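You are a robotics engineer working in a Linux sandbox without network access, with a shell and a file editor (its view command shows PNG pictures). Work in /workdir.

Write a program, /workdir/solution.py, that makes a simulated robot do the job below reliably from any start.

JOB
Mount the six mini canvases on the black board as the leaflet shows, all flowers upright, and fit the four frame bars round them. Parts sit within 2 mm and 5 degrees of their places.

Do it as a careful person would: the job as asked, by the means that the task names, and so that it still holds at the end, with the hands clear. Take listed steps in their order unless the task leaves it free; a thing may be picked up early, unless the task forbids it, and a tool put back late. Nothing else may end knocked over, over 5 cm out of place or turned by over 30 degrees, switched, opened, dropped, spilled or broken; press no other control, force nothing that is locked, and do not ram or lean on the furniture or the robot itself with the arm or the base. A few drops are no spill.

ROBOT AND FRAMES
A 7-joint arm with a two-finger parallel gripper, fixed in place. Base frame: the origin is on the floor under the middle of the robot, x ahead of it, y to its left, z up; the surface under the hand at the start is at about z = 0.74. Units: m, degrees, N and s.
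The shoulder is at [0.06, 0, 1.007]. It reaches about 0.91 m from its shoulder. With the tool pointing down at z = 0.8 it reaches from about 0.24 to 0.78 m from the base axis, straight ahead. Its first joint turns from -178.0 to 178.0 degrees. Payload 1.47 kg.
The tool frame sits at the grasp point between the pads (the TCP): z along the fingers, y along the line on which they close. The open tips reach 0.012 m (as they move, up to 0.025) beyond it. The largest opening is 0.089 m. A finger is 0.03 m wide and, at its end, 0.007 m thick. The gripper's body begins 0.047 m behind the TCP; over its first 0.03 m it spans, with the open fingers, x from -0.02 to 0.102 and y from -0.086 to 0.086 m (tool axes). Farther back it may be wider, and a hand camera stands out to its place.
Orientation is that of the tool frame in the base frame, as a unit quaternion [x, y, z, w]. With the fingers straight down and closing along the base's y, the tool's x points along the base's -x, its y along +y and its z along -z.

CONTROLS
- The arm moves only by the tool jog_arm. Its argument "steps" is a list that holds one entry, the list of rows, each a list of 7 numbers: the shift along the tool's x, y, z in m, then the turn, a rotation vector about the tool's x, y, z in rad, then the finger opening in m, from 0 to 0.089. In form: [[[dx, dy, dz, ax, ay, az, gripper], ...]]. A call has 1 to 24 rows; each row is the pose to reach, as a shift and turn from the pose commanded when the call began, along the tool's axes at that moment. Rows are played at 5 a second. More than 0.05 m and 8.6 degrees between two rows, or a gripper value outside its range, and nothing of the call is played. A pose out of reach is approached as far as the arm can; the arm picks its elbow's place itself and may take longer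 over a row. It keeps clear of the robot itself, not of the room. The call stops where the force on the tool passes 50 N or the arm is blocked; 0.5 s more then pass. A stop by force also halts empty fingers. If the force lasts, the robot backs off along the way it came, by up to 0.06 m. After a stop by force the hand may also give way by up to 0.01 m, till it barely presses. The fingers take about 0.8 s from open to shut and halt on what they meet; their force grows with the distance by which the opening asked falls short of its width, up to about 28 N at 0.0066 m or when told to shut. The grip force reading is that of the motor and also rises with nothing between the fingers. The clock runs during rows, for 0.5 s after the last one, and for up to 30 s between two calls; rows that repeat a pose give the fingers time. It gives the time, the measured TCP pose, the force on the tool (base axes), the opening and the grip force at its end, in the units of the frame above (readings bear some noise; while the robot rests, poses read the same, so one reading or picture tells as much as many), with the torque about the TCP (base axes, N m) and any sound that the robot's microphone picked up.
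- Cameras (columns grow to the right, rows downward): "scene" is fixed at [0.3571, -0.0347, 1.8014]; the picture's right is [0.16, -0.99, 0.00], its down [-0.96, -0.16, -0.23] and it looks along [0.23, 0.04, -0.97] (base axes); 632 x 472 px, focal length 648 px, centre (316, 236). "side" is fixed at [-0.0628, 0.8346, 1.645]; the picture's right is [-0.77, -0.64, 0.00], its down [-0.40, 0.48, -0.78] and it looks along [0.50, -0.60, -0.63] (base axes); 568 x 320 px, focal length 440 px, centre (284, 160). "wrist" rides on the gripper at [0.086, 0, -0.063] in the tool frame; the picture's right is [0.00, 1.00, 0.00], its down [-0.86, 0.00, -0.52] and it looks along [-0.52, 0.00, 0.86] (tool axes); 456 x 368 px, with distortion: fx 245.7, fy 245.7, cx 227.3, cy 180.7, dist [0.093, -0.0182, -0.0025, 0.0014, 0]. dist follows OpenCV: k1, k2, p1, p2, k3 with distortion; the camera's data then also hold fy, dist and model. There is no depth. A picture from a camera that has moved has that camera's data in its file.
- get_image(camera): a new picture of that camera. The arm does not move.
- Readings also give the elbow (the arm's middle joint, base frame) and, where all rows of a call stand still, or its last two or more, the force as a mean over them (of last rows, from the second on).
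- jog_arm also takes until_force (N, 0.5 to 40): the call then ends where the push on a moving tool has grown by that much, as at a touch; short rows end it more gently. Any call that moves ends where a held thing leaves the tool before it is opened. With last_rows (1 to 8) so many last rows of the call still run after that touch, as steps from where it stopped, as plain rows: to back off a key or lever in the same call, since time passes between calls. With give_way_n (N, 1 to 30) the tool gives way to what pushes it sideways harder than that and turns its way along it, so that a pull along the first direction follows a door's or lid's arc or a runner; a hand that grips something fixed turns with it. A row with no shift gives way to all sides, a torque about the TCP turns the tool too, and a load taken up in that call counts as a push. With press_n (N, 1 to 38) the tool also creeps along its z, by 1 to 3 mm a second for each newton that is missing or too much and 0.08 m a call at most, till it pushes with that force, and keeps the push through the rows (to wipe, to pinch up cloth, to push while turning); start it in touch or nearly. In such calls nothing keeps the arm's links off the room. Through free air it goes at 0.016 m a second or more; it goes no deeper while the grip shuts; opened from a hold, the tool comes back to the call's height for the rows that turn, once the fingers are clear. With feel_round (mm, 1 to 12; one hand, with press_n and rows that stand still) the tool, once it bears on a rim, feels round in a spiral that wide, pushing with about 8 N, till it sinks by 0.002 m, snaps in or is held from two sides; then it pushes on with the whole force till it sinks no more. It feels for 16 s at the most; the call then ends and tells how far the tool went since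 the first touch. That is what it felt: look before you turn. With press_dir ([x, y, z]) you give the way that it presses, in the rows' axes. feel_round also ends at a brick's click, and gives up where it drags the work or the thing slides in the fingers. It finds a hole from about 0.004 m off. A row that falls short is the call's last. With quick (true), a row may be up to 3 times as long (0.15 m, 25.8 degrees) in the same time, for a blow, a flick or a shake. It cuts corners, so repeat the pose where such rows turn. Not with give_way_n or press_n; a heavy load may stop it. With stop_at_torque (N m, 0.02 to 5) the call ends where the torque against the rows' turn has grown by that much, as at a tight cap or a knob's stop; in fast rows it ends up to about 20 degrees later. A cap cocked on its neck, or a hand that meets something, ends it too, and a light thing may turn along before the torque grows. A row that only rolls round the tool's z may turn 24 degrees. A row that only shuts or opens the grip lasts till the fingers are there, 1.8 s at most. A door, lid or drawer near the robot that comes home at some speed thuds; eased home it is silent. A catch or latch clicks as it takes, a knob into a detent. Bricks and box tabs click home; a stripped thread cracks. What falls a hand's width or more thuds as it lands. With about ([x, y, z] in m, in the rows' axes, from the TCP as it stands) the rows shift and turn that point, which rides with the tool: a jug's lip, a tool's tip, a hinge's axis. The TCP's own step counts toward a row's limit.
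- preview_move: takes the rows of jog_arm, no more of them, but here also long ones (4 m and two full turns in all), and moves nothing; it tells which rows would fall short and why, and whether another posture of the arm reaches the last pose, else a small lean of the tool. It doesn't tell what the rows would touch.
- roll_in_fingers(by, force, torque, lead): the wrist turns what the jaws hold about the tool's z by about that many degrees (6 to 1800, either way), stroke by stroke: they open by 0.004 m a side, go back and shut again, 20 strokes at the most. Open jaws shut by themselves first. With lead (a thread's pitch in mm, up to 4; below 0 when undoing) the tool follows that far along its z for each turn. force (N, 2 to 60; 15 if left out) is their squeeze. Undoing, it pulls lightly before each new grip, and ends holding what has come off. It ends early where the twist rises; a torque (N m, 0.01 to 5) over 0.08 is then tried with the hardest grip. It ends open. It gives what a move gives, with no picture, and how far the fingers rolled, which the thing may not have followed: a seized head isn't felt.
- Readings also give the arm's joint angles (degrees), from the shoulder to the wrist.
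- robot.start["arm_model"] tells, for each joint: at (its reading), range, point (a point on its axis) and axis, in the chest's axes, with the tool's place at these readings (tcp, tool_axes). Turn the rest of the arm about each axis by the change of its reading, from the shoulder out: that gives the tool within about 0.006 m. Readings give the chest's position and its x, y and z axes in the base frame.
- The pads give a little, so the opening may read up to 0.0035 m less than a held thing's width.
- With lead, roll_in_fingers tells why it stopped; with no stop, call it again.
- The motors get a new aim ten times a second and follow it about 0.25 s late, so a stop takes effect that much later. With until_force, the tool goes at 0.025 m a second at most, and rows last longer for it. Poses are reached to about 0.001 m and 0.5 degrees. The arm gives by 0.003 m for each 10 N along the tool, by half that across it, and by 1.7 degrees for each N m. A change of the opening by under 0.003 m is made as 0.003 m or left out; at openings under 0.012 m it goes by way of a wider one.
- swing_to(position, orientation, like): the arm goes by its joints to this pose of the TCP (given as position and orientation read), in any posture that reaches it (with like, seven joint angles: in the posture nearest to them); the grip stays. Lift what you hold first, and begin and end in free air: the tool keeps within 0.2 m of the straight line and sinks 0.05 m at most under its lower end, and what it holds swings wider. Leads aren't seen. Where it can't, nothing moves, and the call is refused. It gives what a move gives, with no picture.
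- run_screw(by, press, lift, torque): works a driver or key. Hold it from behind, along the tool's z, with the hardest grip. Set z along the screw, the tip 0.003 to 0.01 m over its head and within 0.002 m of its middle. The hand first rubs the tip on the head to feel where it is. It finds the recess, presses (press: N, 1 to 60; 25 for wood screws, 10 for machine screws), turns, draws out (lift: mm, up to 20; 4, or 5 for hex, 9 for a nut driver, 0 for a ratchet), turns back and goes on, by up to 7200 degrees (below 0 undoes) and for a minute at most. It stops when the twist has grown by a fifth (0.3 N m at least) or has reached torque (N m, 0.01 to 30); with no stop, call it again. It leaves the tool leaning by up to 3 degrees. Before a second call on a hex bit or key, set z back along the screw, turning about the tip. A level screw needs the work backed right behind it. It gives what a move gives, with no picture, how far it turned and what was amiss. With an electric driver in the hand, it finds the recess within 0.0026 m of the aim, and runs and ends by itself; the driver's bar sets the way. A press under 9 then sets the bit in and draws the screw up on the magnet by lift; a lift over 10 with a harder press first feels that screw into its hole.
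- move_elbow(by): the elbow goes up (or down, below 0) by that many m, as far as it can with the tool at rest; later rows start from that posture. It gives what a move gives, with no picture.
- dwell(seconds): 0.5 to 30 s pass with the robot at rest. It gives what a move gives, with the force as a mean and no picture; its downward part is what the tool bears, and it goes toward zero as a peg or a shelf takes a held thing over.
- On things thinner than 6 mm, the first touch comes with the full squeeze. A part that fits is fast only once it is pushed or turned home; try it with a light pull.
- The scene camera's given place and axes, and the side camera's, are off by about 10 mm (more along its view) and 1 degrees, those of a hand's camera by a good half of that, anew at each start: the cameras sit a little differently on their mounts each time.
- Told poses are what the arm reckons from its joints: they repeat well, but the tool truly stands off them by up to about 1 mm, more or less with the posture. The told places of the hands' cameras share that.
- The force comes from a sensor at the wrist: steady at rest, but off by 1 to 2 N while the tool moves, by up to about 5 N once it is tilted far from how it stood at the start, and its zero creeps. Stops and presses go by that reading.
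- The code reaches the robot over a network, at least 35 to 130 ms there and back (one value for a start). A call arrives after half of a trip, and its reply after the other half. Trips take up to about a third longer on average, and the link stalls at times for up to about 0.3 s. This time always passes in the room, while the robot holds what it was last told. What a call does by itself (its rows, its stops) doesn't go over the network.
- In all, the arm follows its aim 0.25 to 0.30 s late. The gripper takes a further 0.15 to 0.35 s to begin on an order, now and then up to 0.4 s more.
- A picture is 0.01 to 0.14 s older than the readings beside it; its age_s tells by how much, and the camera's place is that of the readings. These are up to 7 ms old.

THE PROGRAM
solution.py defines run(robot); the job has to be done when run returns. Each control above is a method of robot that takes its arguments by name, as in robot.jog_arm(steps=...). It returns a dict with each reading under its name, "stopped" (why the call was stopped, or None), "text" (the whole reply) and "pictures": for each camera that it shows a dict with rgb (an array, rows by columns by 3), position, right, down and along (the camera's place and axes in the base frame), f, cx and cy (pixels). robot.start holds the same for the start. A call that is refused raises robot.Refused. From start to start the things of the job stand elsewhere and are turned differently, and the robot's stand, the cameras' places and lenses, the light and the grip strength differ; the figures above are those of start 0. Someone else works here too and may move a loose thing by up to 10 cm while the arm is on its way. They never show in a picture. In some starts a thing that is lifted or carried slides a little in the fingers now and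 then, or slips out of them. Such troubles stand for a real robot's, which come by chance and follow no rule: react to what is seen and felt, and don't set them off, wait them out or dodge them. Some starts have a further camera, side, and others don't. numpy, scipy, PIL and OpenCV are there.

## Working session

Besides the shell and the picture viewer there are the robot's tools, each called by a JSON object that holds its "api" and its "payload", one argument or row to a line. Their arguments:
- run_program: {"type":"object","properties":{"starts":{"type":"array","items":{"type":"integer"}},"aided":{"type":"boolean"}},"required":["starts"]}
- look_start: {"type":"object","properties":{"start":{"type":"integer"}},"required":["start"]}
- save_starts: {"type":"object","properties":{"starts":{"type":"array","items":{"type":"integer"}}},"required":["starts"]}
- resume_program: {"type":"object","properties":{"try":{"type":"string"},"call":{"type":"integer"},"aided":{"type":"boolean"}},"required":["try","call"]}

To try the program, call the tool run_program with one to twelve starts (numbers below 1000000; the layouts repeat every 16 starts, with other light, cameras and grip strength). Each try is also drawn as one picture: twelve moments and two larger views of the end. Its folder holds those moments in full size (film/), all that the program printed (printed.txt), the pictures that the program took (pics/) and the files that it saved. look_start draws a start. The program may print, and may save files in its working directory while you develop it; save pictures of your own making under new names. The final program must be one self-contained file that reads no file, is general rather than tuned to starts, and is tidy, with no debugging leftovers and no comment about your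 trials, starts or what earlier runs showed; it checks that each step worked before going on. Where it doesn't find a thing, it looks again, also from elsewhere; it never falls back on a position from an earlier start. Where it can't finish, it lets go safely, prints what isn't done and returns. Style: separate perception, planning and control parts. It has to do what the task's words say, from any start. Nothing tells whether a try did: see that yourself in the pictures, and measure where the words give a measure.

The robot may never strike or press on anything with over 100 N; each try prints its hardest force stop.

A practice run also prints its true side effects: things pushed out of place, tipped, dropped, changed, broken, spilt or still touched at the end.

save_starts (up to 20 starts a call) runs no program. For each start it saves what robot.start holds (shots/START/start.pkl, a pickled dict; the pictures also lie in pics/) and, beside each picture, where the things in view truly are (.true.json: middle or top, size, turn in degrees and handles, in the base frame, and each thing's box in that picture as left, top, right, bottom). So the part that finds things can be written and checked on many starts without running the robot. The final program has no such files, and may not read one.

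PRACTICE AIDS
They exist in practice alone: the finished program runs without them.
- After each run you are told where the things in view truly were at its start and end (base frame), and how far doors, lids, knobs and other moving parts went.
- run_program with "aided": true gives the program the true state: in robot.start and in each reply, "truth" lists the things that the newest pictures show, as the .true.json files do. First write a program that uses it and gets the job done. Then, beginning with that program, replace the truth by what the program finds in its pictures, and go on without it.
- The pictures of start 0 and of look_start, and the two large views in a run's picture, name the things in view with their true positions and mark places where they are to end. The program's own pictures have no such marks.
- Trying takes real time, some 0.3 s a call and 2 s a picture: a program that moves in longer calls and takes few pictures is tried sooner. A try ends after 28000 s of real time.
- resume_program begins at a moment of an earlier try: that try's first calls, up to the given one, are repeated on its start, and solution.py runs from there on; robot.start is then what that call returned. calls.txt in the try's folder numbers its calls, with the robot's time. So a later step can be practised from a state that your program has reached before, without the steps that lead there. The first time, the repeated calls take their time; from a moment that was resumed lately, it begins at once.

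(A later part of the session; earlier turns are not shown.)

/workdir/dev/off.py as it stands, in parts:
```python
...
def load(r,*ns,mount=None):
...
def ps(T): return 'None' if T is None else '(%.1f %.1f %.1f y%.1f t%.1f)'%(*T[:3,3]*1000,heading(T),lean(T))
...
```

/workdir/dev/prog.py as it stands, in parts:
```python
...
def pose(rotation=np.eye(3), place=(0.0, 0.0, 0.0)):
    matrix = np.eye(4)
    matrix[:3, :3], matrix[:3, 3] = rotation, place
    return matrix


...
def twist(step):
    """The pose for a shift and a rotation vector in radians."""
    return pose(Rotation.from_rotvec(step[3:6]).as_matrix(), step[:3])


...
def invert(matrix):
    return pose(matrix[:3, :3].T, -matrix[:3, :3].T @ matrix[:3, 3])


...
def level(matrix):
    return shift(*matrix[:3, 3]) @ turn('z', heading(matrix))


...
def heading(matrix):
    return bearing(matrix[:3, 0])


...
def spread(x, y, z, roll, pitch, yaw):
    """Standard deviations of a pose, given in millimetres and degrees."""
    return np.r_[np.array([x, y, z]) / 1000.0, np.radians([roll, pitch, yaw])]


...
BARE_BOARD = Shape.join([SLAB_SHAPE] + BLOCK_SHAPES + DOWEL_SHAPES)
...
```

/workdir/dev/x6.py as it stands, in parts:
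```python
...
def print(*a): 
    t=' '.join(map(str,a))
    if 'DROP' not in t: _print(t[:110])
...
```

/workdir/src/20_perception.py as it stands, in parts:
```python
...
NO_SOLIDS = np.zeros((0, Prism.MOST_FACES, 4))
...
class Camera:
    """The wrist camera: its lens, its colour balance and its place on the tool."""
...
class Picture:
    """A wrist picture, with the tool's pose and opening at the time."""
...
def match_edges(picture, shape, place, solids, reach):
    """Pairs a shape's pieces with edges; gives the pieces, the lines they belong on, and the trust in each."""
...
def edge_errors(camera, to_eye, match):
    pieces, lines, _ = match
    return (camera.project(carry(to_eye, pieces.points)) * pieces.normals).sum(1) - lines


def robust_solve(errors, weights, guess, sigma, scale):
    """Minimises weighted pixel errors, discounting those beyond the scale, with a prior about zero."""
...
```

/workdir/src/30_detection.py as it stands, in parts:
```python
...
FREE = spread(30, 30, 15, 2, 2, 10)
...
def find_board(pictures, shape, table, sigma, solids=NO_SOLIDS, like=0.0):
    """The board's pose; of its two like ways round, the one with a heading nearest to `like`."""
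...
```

{"api": "run_program", "payload": {
  "starts": [100,101,102,103,104,105,106,107]
}}

```text
start 100: the program ran to its end; ended at 593 s after 410 calls; force stops 0; side effects: none; picture: runs/027_start100/film.png
truly, at the start (base frame, m): backing board middle [0.526, 0.022, 0.753], turned -1.0 degrees; blue mini canvas middle [0.655, 0.29, 0.753], turned -90.0 degrees; teal mini canvas middle [0.543, 0.197, 0.753], turned 114.0 degrees; green mini canvas middle [0.616, 0.384, 0.753], turned 112.0 degrees; yellow mini canvas middle [0.555, 0.29, 0.753], turned -90.0 degrees; orange mini canvas middle [0.463, 0.361, 0.747], turned -150.0 degrees; pink mini canvas middle [0.704, 0.2, 0.753], turned -9.0 degrees; long frame bar middle [0.605, -0.172, 0.761], turned 176.0 degrees; short frame bar middle [0.563, -0.224, 0.761], turned -1.0 degrees; long frame bar middle [0.599, -0.272, 0.761], turned -4.0 degrees; short frame bar middle [0.596, -0.322, 0.761], turned -4.0 degrees; mini canvas board middle [0.605, 0.29, 0.743], turned -90.0 degrees; yellow towel middle [0.585, 0.536, 0.762], its own corners [[0.529, 0.581, 0.741], [0.491, 0.496, 0.768], [0.517, 0.469, 0.741], [0.724, 0.474, 0.743]], 28% lying open
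truly, at the end (base frame, m): backing board middle [0.525, 0.022, 0.753], turned -1.0 degrees; blue mini canvas middle [0.46, 0.066, 0.765], turned -1.0 degrees; teal mini canvas middle [0.526, 0.065, 0.765], turned -1.0 degrees; green mini canvas middle [0.592, 0.063, 0.765], turned -1.0 degrees; yellow mini canvas middle [0.59, -0.023, 0.765], turned -2.0 degrees; orange mini canvas middle [0.524, -0.021, 0.765], turned -1.0 degrees; pink mini canvas middle [0.459, -0.02, 0.765], turned -1.0 degrees; long frame bar middle [0.523, -0.077, 0.769], turned 179.0 degrees; short frame bar middle [0.414, 0.024, 0.769], turned 89.0 degrees; long frame bar middle [0.527, 0.12, 0.769], turned -1.0 degrees; short frame bar middle [0.636, 0.019, 0.769], turned -91.0 degrees; frame bar board middle [0.6, -0.247, 0.743], turned -94.0 degrees; float frame leaflet middle [0.869, 0.037, 0.873], turned -88.0 degrees; mini canvas board middle [0.605, 0.29, 0.743], turned -90.0 degrees
Trying again: the teal canvas is no longer where it was.
Done: the six canvases and the four frame bars sit in their places.

start 101: the program ran to its end; ended at 307 s after 175 calls; force stops 0; side effects: none; picture: runs/027_start101/film.png
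truly, at the start (base frame, m): backing board middle [0.608, 0.002, 0.753], turned -92.0 degrees; blue mini canvas middle [0.655, 0.29, 0.753], turned -90.0 degrees; teal mini canvas middle [0.548, 0.19, 0.753], turned -100.0 degrees; green mini canvas middle [0.655, 0.37, 0.753], turned -92.0 degrees; yellow mini canvas middle [0.464, 0.344, 0.747], turned -175.0 degrees; orange mini canvas middle [0.551, 0.353, 0.753], turned -89.0 degrees; pink mini canvas middle [0.672, 0.18, 0.753], turned -115.0 degrees; long frame bar middle [0.6, -0.191, 0.761], turned 175.0 degrees; short frame bar middle [0.595, -0.24, 0.761], turned 175.0 degrees; long frame bar middle [0.591, -0.29, 0.761], turned -5.0 degrees; short frame bar middle [0.629, -0.347, 0.761], turned -16.0 degrees; mini canvas board middle [0.605, 0.29, 0.743], turned -90.0 degrees
truly, at the end (base frame, m): backing board middle [0.608, 0.002, 0.753], turned -92.0 degrees; blue mini canvas middle [0.655, 0.29, 0.753], turned -90.0 degrees; teal mini canvas middle [0.548, 0.19, 0.753], turned -100.0 degrees; green mini canvas middle [0.655, 0.37, 0.753], turned -92.0 degrees; yellow mini canvas middle [0.464, 0.344, 0.747], turned -175.0 degrees; orange mini canvas middle [0.551, 0.353, 0.753], turned -89.0 degrees; pink mini canvas middle [0.672, 0.18, 0.753], turned -115.0 degrees; long frame bar middle [0.6, -0.191, 0.761], turned 175.0 degrees; short frame bar middle [0.595, -0.24, 0.761], turned 175.0 degrees; long frame bar middle [0.591, -0.29, 0.761], turned -5.0 degrees; short frame bar middle [0.629, -0.347, 0.761], turned -16.0 degrees; mini canvas board middle [0.605, 0.29, 0.743], turned -90.0 degrees; yellow towel middle [0.585, 0.536, 0.762], its own corners [[0.529, 0.581, 0.741], [0.491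, 0.496, 0.768], [0.517, 0.469, 0.741], [0.724, 0.474, 0.743]], 28% lying open
Stopped: the board was not found. Not done: blue canvas, teal canvas, green canvas, pink canvas, orange canvas, yellow canvas, long frame bar, long frame bar, short frame bar, short frame bar.

start 102: the program ran to its end; ended at 594 s after 380 calls; force stops 0; side effects: none; picture: runs/027_start102/film.png
truly, at the start (base frame, m): backing board middle [0.678, -0.054, 0.753], turned -91.0 degrees; blue mini canvas middle [0.689, 0.209, 0.753], turned -171.0 degrees; teal mini canvas middle [0.555, 0.136, 0.753], turned 130.0 degrees; green mini canvas middle [0.712, 0.314, 0.753], turned -95.0 degrees; yellow mini canvas middle [0.583, 0.231, 0.753], turned 82.0 degrees; orange mini canvas middle [0.613, 0.319, 0.753], turned 85.0 degrees; pink mini canvas middle [0.762, 0.118, 0.751], turned 70.0 degrees; long frame bar middle [0.643, -0.254, 0.761], turned -173.0 degrees; short frame bar middle [0.675, -0.288, 0.761], turned -173.0 degrees; long frame bar middle [0.655, -0.353, 0.761], turned 7.0 degrees; short frame bar middle [0.661, -0.403, 0.761], turned 7.0 degrees; mini canvas board middle [0.658, 0.237, 0.743], turned -93.0 degrees; yellow towel middle [0.635, 0.486, 0.762], its own corners [[0.579, 0.53, 0.741], [0.541, 0.446, 0.768], [0.567, 0.419, 0.741], [0.775, 0.424, 0.743]], 28% lying open
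truly, at the end (base frame, m): backing board middle [0.677, -0.053, 0.753], turned -91.0 degrees; blue mini canvas middle [0.721, 0.012, 0.765], turned -91.0 degrees; teal mini canvas middle [0.72, -0.054, 0.765], turned -91.0 degrees; green mini canvas middle [0.719, -0.12, 0.765], turned -91.0 degrees; yellow mini canvas middle [0.632, -0.119, 0.765], turned -91.0 degrees; orange mini canvas middle [0.633, -0.052, 0.765], turned -91.0 degrees; pink mini canvas middle [0.634, 0.014, 0.765], turned -91.0 degrees; long frame bar middle [0.579, -0.052, 0.769], turned 89.0 degrees; short frame bar middle [0.675, -0.164, 0.769], turned 179.0 degrees; long frame bar middle [0.775, -0.055, 0.769], turned -91.0 degrees; short frame bar middle [0.679, 0.058, 0.769], turned -1.0 degrees; frame bar board middle [0.652, -0.329, 0.743], turned -83.0 degrees; float frame leaflet middle [0.932, -0.012, 0.873], turned -90.0 degrees; mini canvas board middle [0.658, 0.237, 0.743], turned -93.0 degrees
Done: the six canvases and the four frame bars sit in their places.

start 103: the program ran to its end; ended at 596 s after 408 calls; force stops 0; side effects: none; picture: runs/027_start103/film.png
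truly, at the start (base frame, m): backing board middle [0.658, 0.004, 0.753], turned 86.0 degrees; blue mini canvas middle [0.655, 0.29, 0.753], turned -90.0 degrees; teal mini canvas middle [0.55, 0.184, 0.753], turned -51.0 degrees; green mini canvas middle [0.655, 0.37, 0.753], turned -92.0 degrees; yellow mini canvas middle [0.555, 0.29, 0.753], turned -90.0 degrees; orange mini canvas middle [0.555, 0.37, 0.753], turned 88.0 degrees; pink mini canvas middle [0.661, 0.18, 0.753], turned 104.0 degrees; long frame bar middle [0.594, -0.176, 0.761], turned 179.0 degrees; short frame bar middle [0.593, -0.226, 0.761], turned 179.0 degrees; long frame bar middle [0.592, -0.276, 0.761], turned -1.0 degrees; short frame bar middle [0.591, -0.326, 0.761], turned -1.0 degrees; mini canvas board middle [0.605, 0.29, 0.743], turned -90.0 degrees; frame bar board middle [0.593, -0.251, 0.743], turned -91.0 degrees
truly, at the end (base frame, m): backing board middle [0.658, 0.005, 0.753], turned 86.0 degrees; blue mini canvas middle [0.705, 0.068, 0.765], turned -94.0 degrees; teal mini canvas middle [0.701, 0.002, 0.765], turned -94.0 degrees; green mini canvas middle [0.696, -0.064, 0.765], turned -94.0 degrees; yellow mini canvas middle [0.61, -0.058, 0.765], turned -94.0 degrees; orange mini canvas middle [0.615, 0.008, 0.765], turned -94.0 degrees; pink mini canvas middle [0.619, 0.073, 0.765], turned -94.0 degrees; long frame bar middle [0.56, 0.011, 0.769], turned 87.0 degrees; short frame bar middle [0.651, -0.106, 0.769], turned 176.0 degrees; long frame bar middle [0.756, -0.002, 0.769], turned -93.0 degrees; short frame bar middle [0.665, 0.116, 0.769], turned -4.0 degrees; frame bar board middle [0.593, -0.251, 0.743], turned -91.0 degrees; float frame leaflet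 middle [0.894, 0.026, 0.873], turned -88.0 degrees; mini canvas board middle [0.605, 0.29, 0.743], turned -90.0 degrees
Trying again: the green canvas is no longer where it was.
Trying again: a move ended early (stopped in row 10: the held thing left the tool).
Done: the six canvases and the four frame bars sit in their places.

start 104: the program ran to its end; ended at 606 s after 396 calls; force stops 0; side effects: none; picture: runs/027_start104/film.png
truly, at the start (base frame, m): backing board middle [0.59, -0.035, 0.753], turned -96.0 degrees; blue mini canvas middle [0.705, 0.24, 0.753], turned -90.0 degrees; teal mini canvas middle [0.626, 0.178, 0.753], turned -170.0 degrees; green mini canvas middle [0.705, 0.32, 0.753], turned -92.0 degrees; yellow mini canvas middle [0.511, 0.24, 0.747], turned 173.0 degrees; orange mini canvas middle [0.602, 0.293, 0.753], turned 65.0 degrees; pink mini canvas middle [0.739, 0.164, 0.753], turned 113.0 degrees; long frame bar middle [0.667, -0.215, 0.761], turned -13.0 degrees; short frame bar middle [0.665, -0.275, 0.761], turned -180.0 degrees; long frame bar middle [0.665, -0.325, 0.761], turned 0.0 degrees; short frame bar middle [0.665, -0.375, 0.761], turned 0.0 degrees
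truly, at the end (base frame, m): backing board middle [0.589, -0.035, 0.753], turned -96.0 degrees; blue mini canvas middle [0.639, 0.026, 0.765], turned -96.0 degrees; teal mini canvas middle [0.632, -0.039, 0.765], turned -96.0 degrees; green mini canvas middle [0.626, -0.105, 0.765], turned -96.0 degrees; yellow mini canvas middle [0.539, -0.097, 0.765], turned -96.0 degrees; orange mini canvas middle [0.546, -0.031, 0.765], turned -96.0 degrees; pink mini canvas middle [0.554, 0.035, 0.765], turned -96.0 degrees; long frame bar middle [0.492, -0.025, 0.769], turned 84.0 degrees; short frame bar middle [0.578, -0.146, 0.769], turned 174.0 degrees; long frame bar middle [0.687, -0.045, 0.769], turned -96.0 degrees; short frame bar middle [0.6, 0.076, 0.769], turned -6.0 degrees; frame bar board middle [0.665, -0.3, 0.743], turned -90.0 degrees; float frame leaflet middle [0.943, -0.04, 0.873], turned -92.0 degrees; mini canvas board middle [0.655, 0.24, 0.743], turned -90.0 degrees
Done: the six canvases and the four frame bars sit in their places.

start 105: the program ran to its end; ended at 612 s after 400 calls; force stops 0; side effects: none; picture: runs/027_start105/film.png
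truly, at the start (base frame, m): backing board middle [0.54, 0.071, 0.753], turned -13.0 degrees; blue mini canvas middle [0.655, 0.34, 0.753], turned -90.0 degrees; teal mini canvas middle [0.555, 0.26, 0.753], turned 92.0 degrees; green mini canvas middle [0.655, 0.42, 0.753], turned -92.0 degrees; yellow mini canvas middle [0.555, 0.34, 0.753], turned -90.0 degrees; orange mini canvas middle [0.475, 0.419, 0.75], turned 82.0 degrees; pink mini canvas middle [0.655, 0.26, 0.753], turned 92.0 degrees; long frame bar middle [0.508, -0.074, 0.751], turned 174.0 degrees; short frame bar middle [0.615, -0.175, 0.761], turned -180.0 degrees; long frame bar middle [0.615, -0.225, 0.761], turned 0.0 degrees; short frame bar middle [0.615, -0.275, 0.761], turned 0.0 degrees; frame bar board middle [0.615, -0.2, 0.743], turned -90.0 degrees
truly, at the end (base frame, m): backing board middle [0.54, 0.071, 0.753], turned -13.0 degrees; blue mini canvas middle [0.485, 0.128, 0.765], turned -13.0 degrees; teal mini canvas middle [0.55, 0.113, 0.765], turned -14.0 degrees; green mini canvas middle [0.614, 0.098, 0.765], turned -13.0 degrees; yellow mini canvas middle [0.595, 0.015, 0.765], turned -13.0 degrees; orange mini canvas middle [0.53, 0.03, 0.765], turned -13.0 degrees; pink mini canvas middle [0.466, 0.044, 0.765], turned -13.0 degrees; long frame bar middle [0.519, -0.024, 0.769], turned 168.0 degrees; short frame bar middle [0.648, 0.047, 0.769], turned -103.0 degrees; long frame bar middle [0.562, 0.167, 0.769], turned -13.0 degrees; short frame bar middle [0.432, 0.096, 0.769], turned 78.0 degrees; frame bar board middle [0.615, -0.2, 0.743], turned -90.0 degrees; float frame leaflet middle [0.88, 0.045, 0.873], turned -86.0 degrees; mini canvas board middle [0.605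, 0.34, 0.743], turned -90.0 degrees
Done: the six canvases and the four frame bars sit in their places.

start 106: the program ran to its end; ended at 698 s after 463 calls; force stops 0; side effects: none; picture: runs/027_start106/film.png
truly, at the start (base frame, m): backing board middle [0.68, 0.004, 0.753], turned -177.0 degrees; blue mini canvas middle [0.705, 0.29, 0.753], turned -90.0 degrees; teal mini canvas middle [0.585, 0.201, 0.753], turned -158.0 degrees; green mini canvas middle [0.705, 0.37, 0.753], turned -92.0 degrees; yellow mini canvas middle [0.613, 0.301, 0.753], turned 83.0 degrees; orange mini canvas middle [0.558, 0.384, 0.753], turned 179.0 degrees; pink mini canvas middle [0.662, 0.205, 0.753], turned -5.0 degrees; long frame bar middle [0.659, -0.189, 0.761], turned 179.0 degrees; short frame bar middle [0.658, -0.239, 0.761], turned 179.0 degrees; long frame bar middle [0.658, -0.289, 0.761], turned -1.0 degrees; short frame bar middle [0.657, -0.339, 0.761], turned -1.0 degrees; mini canvas board middle [0.655, 0.29, 0.743], turned -90.0 degrees; yellow towel middle [0.635, 0.536, 0.762], its own corners [[0.579, 0.581, 0.741], [0.541, 0.496, 0.768], [0.567, 0.469, 0.741], [0.774, 0.474, 0.743]], 28% lying open
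truly, at the end (base frame, m): backing board middle [0.654, 0.004, 0.753], turned -176.0 degrees; blue mini canvas middle [0.724, -0.034, 0.765], turned -176.0 degrees; teal mini canvas middle [0.658, -0.038, 0.765], turned -176.0 degrees; green mini canvas middle [0.592, -0.044, 0.765], turned -176.0 degrees; yellow mini canvas middle [0.586, 0.042, 0.765], turned -176.0 degrees; orange mini canvas middle [0.651, 0.047, 0.765], turned -176.0 degrees; pink mini canvas middle [0.717, 0.051, 0.765], turned -176.0 degrees; long frame bar middle [0.662, -0.094, 0.769], turned -176.0 degrees; short frame bar middle [0.544, -0.004, 0.769], turned 94.0 degrees; long frame bar middle [0.647, 0.102, 0.769], turned 4.0 degrees; short frame bar middle [0.765, 0.013, 0.769], turned -86.0 degrees; frame bar board middle [0.658, -0.264, 0.743], turned -91.0 degrees; float frame leaflet middle [0.932, -0.04, 0.873], turned -94.0 degrees; mini canvas board middle [0.655, 0.29, 0.743], turned -90.0 degrees
Trying again: the teal canvas cannot be put in its place as it is held.
Done: the six canvases and the four frame bars sit in their places.

start 107: the program ran to its end; ended at 571 s after 390 calls; force stops 0; side effects: none; picture: runs/027_start107/film.png
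truly, at the start (base frame, m): backing board middle [0.615, -0.04, 0.753], turned -90.0 degrees; blue mini canvas middle [0.641, 0.241, 0.753], turned -17.0 degrees; teal mini canvas middle [0.594, 0.136, 0.753], turned -14.0 degrees; green mini canvas middle [0.655, 0.32, 0.753], turned -92.0 degrees; yellow mini canvas middle [0.555, 0.24, 0.753], turned -90.0 degrees; orange mini canvas middle [0.565, 0.319, 0.753], turned 178.0 degrees; pink mini canvas middle [0.715, 0.145, 0.752], turned 154.0 degrees; long frame bar middle [0.523, -0.203, 0.761], turned 171.0 degrees; short frame bar middle [0.613, -0.272, 0.761], turned -178.0 degrees; long frame bar middle [0.615, -0.322, 0.761], turned 2.0 degrees; short frame bar middle [0.694, -0.368, 0.761], turned 172.0 degrees; frame bar board middle [0.614, -0.297, 0.743], turned -88.0 degrees; red painting t-shirt middle [0.556, -0.579, 0.775], its own corners (two of the hem, then the upper outer ends) [[0.496, -0.603, 0.741], [0.547, -0.556, 0.741], [0.662, -0.59, 0.741], [0.58, -0.618, 0.741]], the middle of its top edge [0.572, -0.6, 0.817], 17% lying open
truly, at the end (base frame, m): backing board middle [0.614, -0.04, 0.753], turned -90.0 degrees; blue mini canvas middle [0.656, 0.027, 0.765], turned -90.0 degrees; teal mini canvas middle [0.656, -0.039, 0.765], turned -90.0 degrees; green mini canvas middle [0.657, -0.105, 0.765], turned -90.0 degrees; yellow mini canvas middle [0.571, -0.106, 0.765], turned -90.0 degrees; orange mini canvas middle [0.57, -0.04, 0.765], turned -90.0 degrees; pink mini canvas middle [0.57, 0.026, 0.765], turned -90.0 degrees; long frame bar middle [0.515, -0.041, 0.769], turned 91.0 degrees; short frame bar middle [0.614, -0.151, 0.769], turned -179.0 degrees; long frame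 bar middle [0.711, -0.038, 0.769], turned -90.0 degrees; short frame bar middle [0.613, 0.072, 0.769], turned 0.0 degrees; frame bar board middle [0.614, -0.297, 0.743], turned -88.0 degrees; float frame leaflet middle [0.881, -0.069, 0.873], turned -90.0 degrees; mini canvas board middle [0.605, 0.24, 0.743], turned -90.0 degrees
Trying again: something is in the way of the fingers at the orange canvas.
Done: the six canvases and the four frame bars sit in their places.
```

```bash
cd /workdir; ls runs/027_start101 runs/027_start101/pics | head -30; ls runs/027_start101/pics | wc -l; cat runs/027_start101/calls.txt | head -30; cat dev/sheet.py; cat dev/off.py
```

```text
runs/027_start101:
calls.txt
film
film.png
pics
printed.txt
solution.py

runs/027_start101/pics:
000_scene.json
000_scene.png
000_side.json
000_side.png
000_wrist.json
000_wrist.png
002_wrist.json
002_wrist.png
005_wrist.json
005_wrist.png
011_wrist.json
011_wrist.png
018_wrist.json
018_wrist.png
020_wrist.json
020_wrist.png
023_wrist.json
023_wrist.png
025_wrist.json
025_wrist.png
028_wrist.json
138
1 3.0 s swing_to
2 3.0 s get_image
3 5.4 s jog_arm
4 5.4 s get_image
5 6.6 s jog_arm
6 8.2 s jog_arm
7 9.0 s swing_to
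8 14.2 s jog_arm
9 14.2 s get_image
10 15.2 s jog_arm
11 20.2 s jog_arm
12 21.0 s swing_to
13 25.4 s jog_arm
14 25.4 s get_image
15 29.6 s jog_arm
16 29.7 s get_image
17 33.9 s jog_arm
18 34.0 s get_image
19 37.0 s jog_arm
20 37.0 s get_image
21 42.5 s jog_arm
22 42.5 s get_image
23 44.5 s jog_arm
24 44.5 s get_image
25 46.5 s jog_arm
26 46.6 s get_image
27 48.6 s jog_arm
28 48.6 s get_image
29 50.6 s jog_arm
30 50.6 s get_image
import sys,cv2,pickle,glob,numpy as np
def load(f):
    if f.endswith('.pkl'):
        d=pickle.load(open(f,'rb'))
        return list(d['rep']['pictures'].values())[0]['rgb'][:,:,::-1].copy()
    return cv2.imread(f)
def sheet(ims,cols,out,scale=1,labels=None):
    ims=[cv2.resize(i,None,fx=scale,fy=scale,interpolation=cv2.INTER_CUBIC if scale>1 else cv2.INTER_AREA) for i in ims]
    h=max(i.shape[0] for i in ims); w=max(i.shape[1] for i in ims)
    rows=(len(ims)+cols-1)//cols
    S=np.zeros((rows*h,cols*w,3),np.uint8)
    for k,i in enumerate(ims):
        if labels: cv2.putText(i,labels[k],(3,14),0,0.5,(0,0,255),1)
        S[k//cols*h:k//cols*h+i.shape[0],k%cols*w:k%cols*w+i.shape[1]]=i
    cv2.imwrite(out,S)
if __name__=='__main__':
    sheet([load(f) for f in sys.argv[4:]],int(sys.argv[2]),sys.argv[1],float(sys.argv[3]),[f.split('/')[-1][:-4] for f in sys.argv[4:]])
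from prog import *
import pickle,glob,time,sys
from sheet import sheet
np.set_printoptions(precision=2,suppress=True,linewidth=170)
def rundir(r): return f'/workdir/runs/{r}'
def load(r,*ns,mount=None):
    out=[]; cam=None; R=rundir(r); fs=sorted(glob.glob(R+'/p*.pkl'))
    last=pickle.load(open(fs[-1],'rb'))
    for n in ns:
        d=pickle.load(open(glob.glob(f'{R}/p{n:03d}_*.pkl')[0],'rb'))
        if cam is None:
            cam=Camera(d['shot'],d['tool']); cam.mount=last['mount'] if mount is None else d['mount']; cam.balance=d['balance']; cam.mount_doubt=.003
        p=Picture(d['shot'],cam,d['tool'],d['opening']); p.truth=d['truth']; p.d=d; p.n=n; out.append(p)
    return out
def scene_of(p):
    st=p.d['state']; sc=Scene(); sc.board,sc.table,sc.leaflet=st['board'],st['table'],st['leaflet']; sc.held=None
    for kind,T,seat,held in st['parts']:
        q=Part(kind,T); q.seat=None if seat is None else SEATS[kind][seat]; sc.parts.append(q)
        if held: sc.held=q; q.pose=p.tool@st['in_tool']
    return sc
def overlay(p,items,sc=2,solids=NO_SOLIDS):
    im=cv2.resize(np.clip(p.rgb[:,:,::-1]*255,0,255).astype(np.uint8),None,fx=sc,fy=sc,interpolation=cv2.INTER_CUBIC)
    for it in items:
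        shape,T=it[:2]; so=it[2] if len(it)>2 else solids
        m=match_edges(p,shape,T,so,2.0); e=edge_errors(p.camera,invert(p.eye)@T,m)
        for px,t,er in zip(m[0].pixels,m[2],e):
            ok=t*ramp(abs(er),1.8,.7)>.5
            cv2.polylines(im,[((px+.5)*sc*16-8).astype(np.int32)],False,(0,255,0) if ok else (0,0,255),1,cv2.LINE_AA,4)
    cv2.putText(im,str(p.n),(3,14),0,.5,(0,0,255),1)
    return im
def items_of(sc): return [(q.shape,q.pose,sc.things(without=q)[0]) for q in sc.loose()]+([] if sc.board is None else [(sc.board_shape(),sc.board,sc.loose_solids())])
def terr(T,name,truth,sym=360):
    c=[t for t in truth or [] if t['name'].startswith(name) and 'yaw' in t and 'towel' not in t['name']]
    if not c: return None
    t=min(c,key=lambda t:np.linalg.norm(T[:3,3]-t['centre']))
    return np.r_[(T[:3,3]-t['centre'])*1000,(heading(T)-t['yaw']+sym/2)%sym-sym/2,lean(T)-t['tilt']].round(1)
def ps(T): return 'None' if T is None else '(%.1f %.1f %.1f y%.1f t%.1f)'%(*T[:3,3]*1000,heading(T),lean(T))
if __name__=='__main__':
    # off.py RUN cols scale o|n pics...
    r,cols,scale,ov=sys.argv[1],int(sys.argv[2]),float(sys.argv[3]),sys.argv[4]
    P=load(r,*map(int,sys.argv[5:]))
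    sheet([overlay(p,items_of(scene_of(p)) if ov=='o' else [],scale) for p in P],cols,'/workdir/view/a.png')
```

```bash
cd /workdir/dev; P=../runs/027_start101/pics; python3 sheet.py ../view/a.png 4 1 $(ls $P/*_wrist.png | sed -n '2,13p'); cat $P/002_wrist.json; echo; cat $P/000_wrist.json | head -50; grep -n swing ../runs/027_start101/calls.txt | head -30
```

```text
{"position": [0.5299, -0.0008, 1.1032], "right": [-0.0007, -1.0, -0.0016], "down": [-0.9924, 0.0009, -0.123], "along": [0.123, 0.0015, -0.9924], "f": 245.7, "cx": 227.3, "cy": 180.7, "fy": 245.7, "dist": [0.093, -0.0182, -0.0025, 0.0014, 0], "model": "radial", "age_s": 0.035}
{"position": [0.2509, 0.156, 1.0816], "right": [0.0, 1.0, -0.0009], "down": [0.8552, 0.0004, 0.5183], "along": [0.5183, -0.0008, -0.8552], "f": 245.7, "cx": 227.3, "cy": 180.7, "fy": 245.7, "dist": [0.093, -0.0182, -0.0025, 0.0014, 0], "model": "radial", "age_s": 0.054}1:1 3.0 s swing_to
7:7 9.0 s swing_to
12:12 21.0 s swing_to
39:39 67.7 s swing_to
45:45 81.1 s swing_to
58:58 110.4 s swing_to
75:75 132.2 s swing_to
81:81 145.2 s swing_to
109:109 193.2 s swing_to
115:115 208.1 s swing_to
128:128 237.5 s swing_to
145:145 258.2 s swing_to
150:150 270.6 s swing_to
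```

View /workdir/view/a.png

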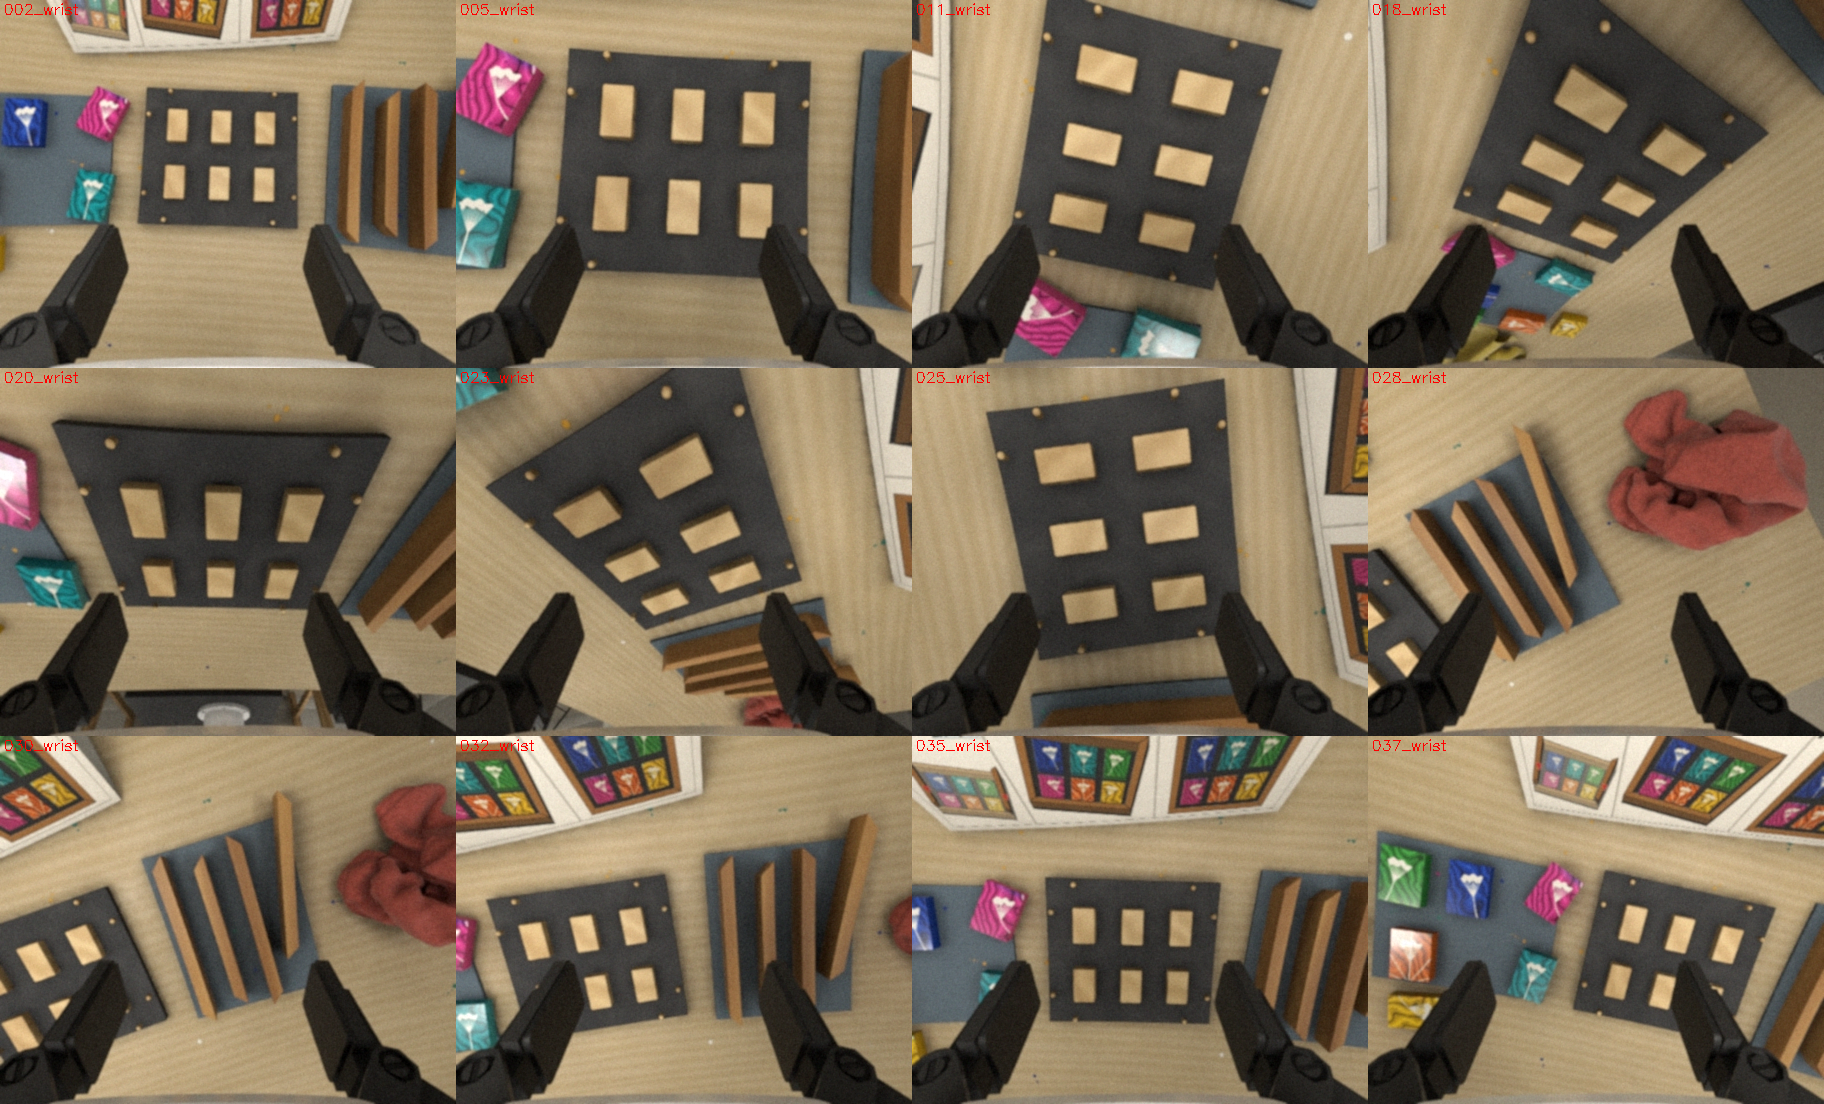

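```bash
cd /workdir/dev; cat > raw.py <<'E'
from off import *
import json
from PIL import Image
_d=pickle.load(open(sorted(glob.glob('/workdir/runs/024_start5/p001*.pkl'))[0],'rb')); TOLD=Camera(_d['shot'],_d['tool']).mount
def raw(run,names=None,opening=.089):
    fs=sorted(glob.glob(f'/workdir/runs/{run}/pics/*_wrist.png'),key=lambda f:int(f.split('/')[-1].split('_')[0]))[1:]
    cam=None; out=[]
    for k,f in enumerate(fs):
        if names is not None and k not in names and k>0: continue
        sh=json.load(open(f[:-3]+'json')); sh['rgb']=np.array(Image.open(f).convert('RGB'))
        eye=pose(Rotation.from_matrix(np.column_stack([sh['right'],sh['down'],sh['along']])).as_matrix(),sh['position']); tool=eye@invert(TOLD)
        cam=cam or Camera(sh,tool)
        p=Picture(sh,cam,tool,opening); p.n=f.split('/')[-1][:4]; p.age=sh.get('age_s')
        if names is None or k in names: out.append(p)
    return out
def cal(pictures,sightings):
    camera = pictures[0].camera; told = camera.mount
    board = level(pictures[-1].eye @ sightings[-1])
    sigma = np.r_[spread(8, 8, 8, 1, 1, 1), spread(30, 30, 15, 0.2, 0.2, 5), np.tile(spread(0.2, 0.2, 0.2, 0.06, 0.06, 0.06), len(pictures))]
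    def views(guess):
        mount, place = told @ twist(guess[:6]), board @ twist(guess[6:12])
        return [invert(picture.tool @ twist(slack) @ mount) @ place for picture, slack in zip(pictures, guess[12:].reshape(-1, 6))]
    guess = np.zeros(len(sigma))
    matches = [match_edges(picture, BARE_BOARD, picture.eye @ sighting, NO_SOLIDS, 1.5) for picture, sighting in zip(pictures, sightings)]
    weights = np.concatenate([match[0].weights * match[2] for match in matches])
    def errors(values): return np.concatenate([edge_errors(camera, view, match) for view, match in zip(views(values), matches)])
    for scale in (10.0, 2.0, 0.5): guess = robust_solve(errors, weights, guess, sigma, scale)
    S=guess[12:].reshape(-1,6)/spread(1,1,1,1,1,1)
    mis=np.average(np.minimum(np.abs(errors(guess)), 2), weights=weights + 1e-9)
    return guess[:6]/spread(1,1,1,1,1,1),board@twist(guess[6:12]),S,mis
def docal(P,verbose=False):
    pics,sg=[],[]; like=-90
    for p in P:
        f=find_board([p],BARE_BOARD,.74,FREE,like=like)
        if verbose: print(p.n,p.age,ps(f.pose),round(f.support,2))
        if f.pose is not None: like=heading(f.pose); pics.append(p); sg.append(invert(p.eye)@f.pose)
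    return cal(pics,sg)
if __name__=='__main__':
    m,b,S,mis=docal(raw('027_start101',range(1,7)),True); print(m,ps(b),mis); print(S)
    for s in (100,102,103,104,105,106,107):
        m,b,S,mis=docal(raw(f'027_start{s}',range(1,7))); print(s,m,ps(b),'slack %.2f mis %.2f'%(np.abs(S[:,:3]).max(),mis))
E
python3 raw.py
```

```text
005_ 0.054 (612.9 9.4 730.7 y-91.8 t0.8) 0.83
011_ 0.044 (614.8 2.5 730.0 y-91.9 t1.0) 0.89
018_ 0.053 None 0.0
020_ 0.035 None 0.0
023_ 0.039 None 0.0
025_ 0.024 (600.0 3.9 730.0 y-92.0 t0.5) 0.89
[  4.56   3.6  -21.54   0.02   0.72   0.03] (607.4 1.8 751.8 y-91.9 t0.1) 0.28209299728683573
[[-0.07  0.   -0.04 -0.   -0.01 -0.  ]
 [ 0.02 -0.03  0.04 -0.   -0.    0.  ]
 [ 0.05  0.04 -0.01  0.    0.01 -0.  ]]
100 [-2.01  2.75 12.18  0.17 -0.4  -0.22] (526.0 21.0 754.0 y-1.3 t0.1) slack 0.18 mis 0.22
102 [-3.15  4.34  7.5  -0.67  0.21  0.19] (678.2 -52.8 753.8 y-91.4 t0.0) slack 0.17 mis 0.23
103 [ 3.6  -2.12  7.51  0.49  0.37 -0.38] (657.8 4.5 754.8 y-93.4 t0.2) slack 0.58 mis 0.38
104 [-3.2  -7.81 -1.96  0.04 -0.08  0.59] (590.8 -36.0 754.3 y-95.9 t0.1) slack 0.16 mis 0.29
105 [ 4.27 -4.63 -5.46  0.15  0.2   0.14] (540.0 72.0 753.8 y-12.6 t0.1) slack 0.26 mis 0.23
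106 [-1.85  3.12 -9.27 -0.27 -0.17 -0.12] (679.8 4.9 754.4 y2.9 t0.0) slack 0.23 mis 0.22
107 [  5.63   1.34 -10.63   0.26  -0.03  -0.04] (614.9 -40.6 754.1 y-90.1 t0.1) slack 0.23 mis 0.23
```

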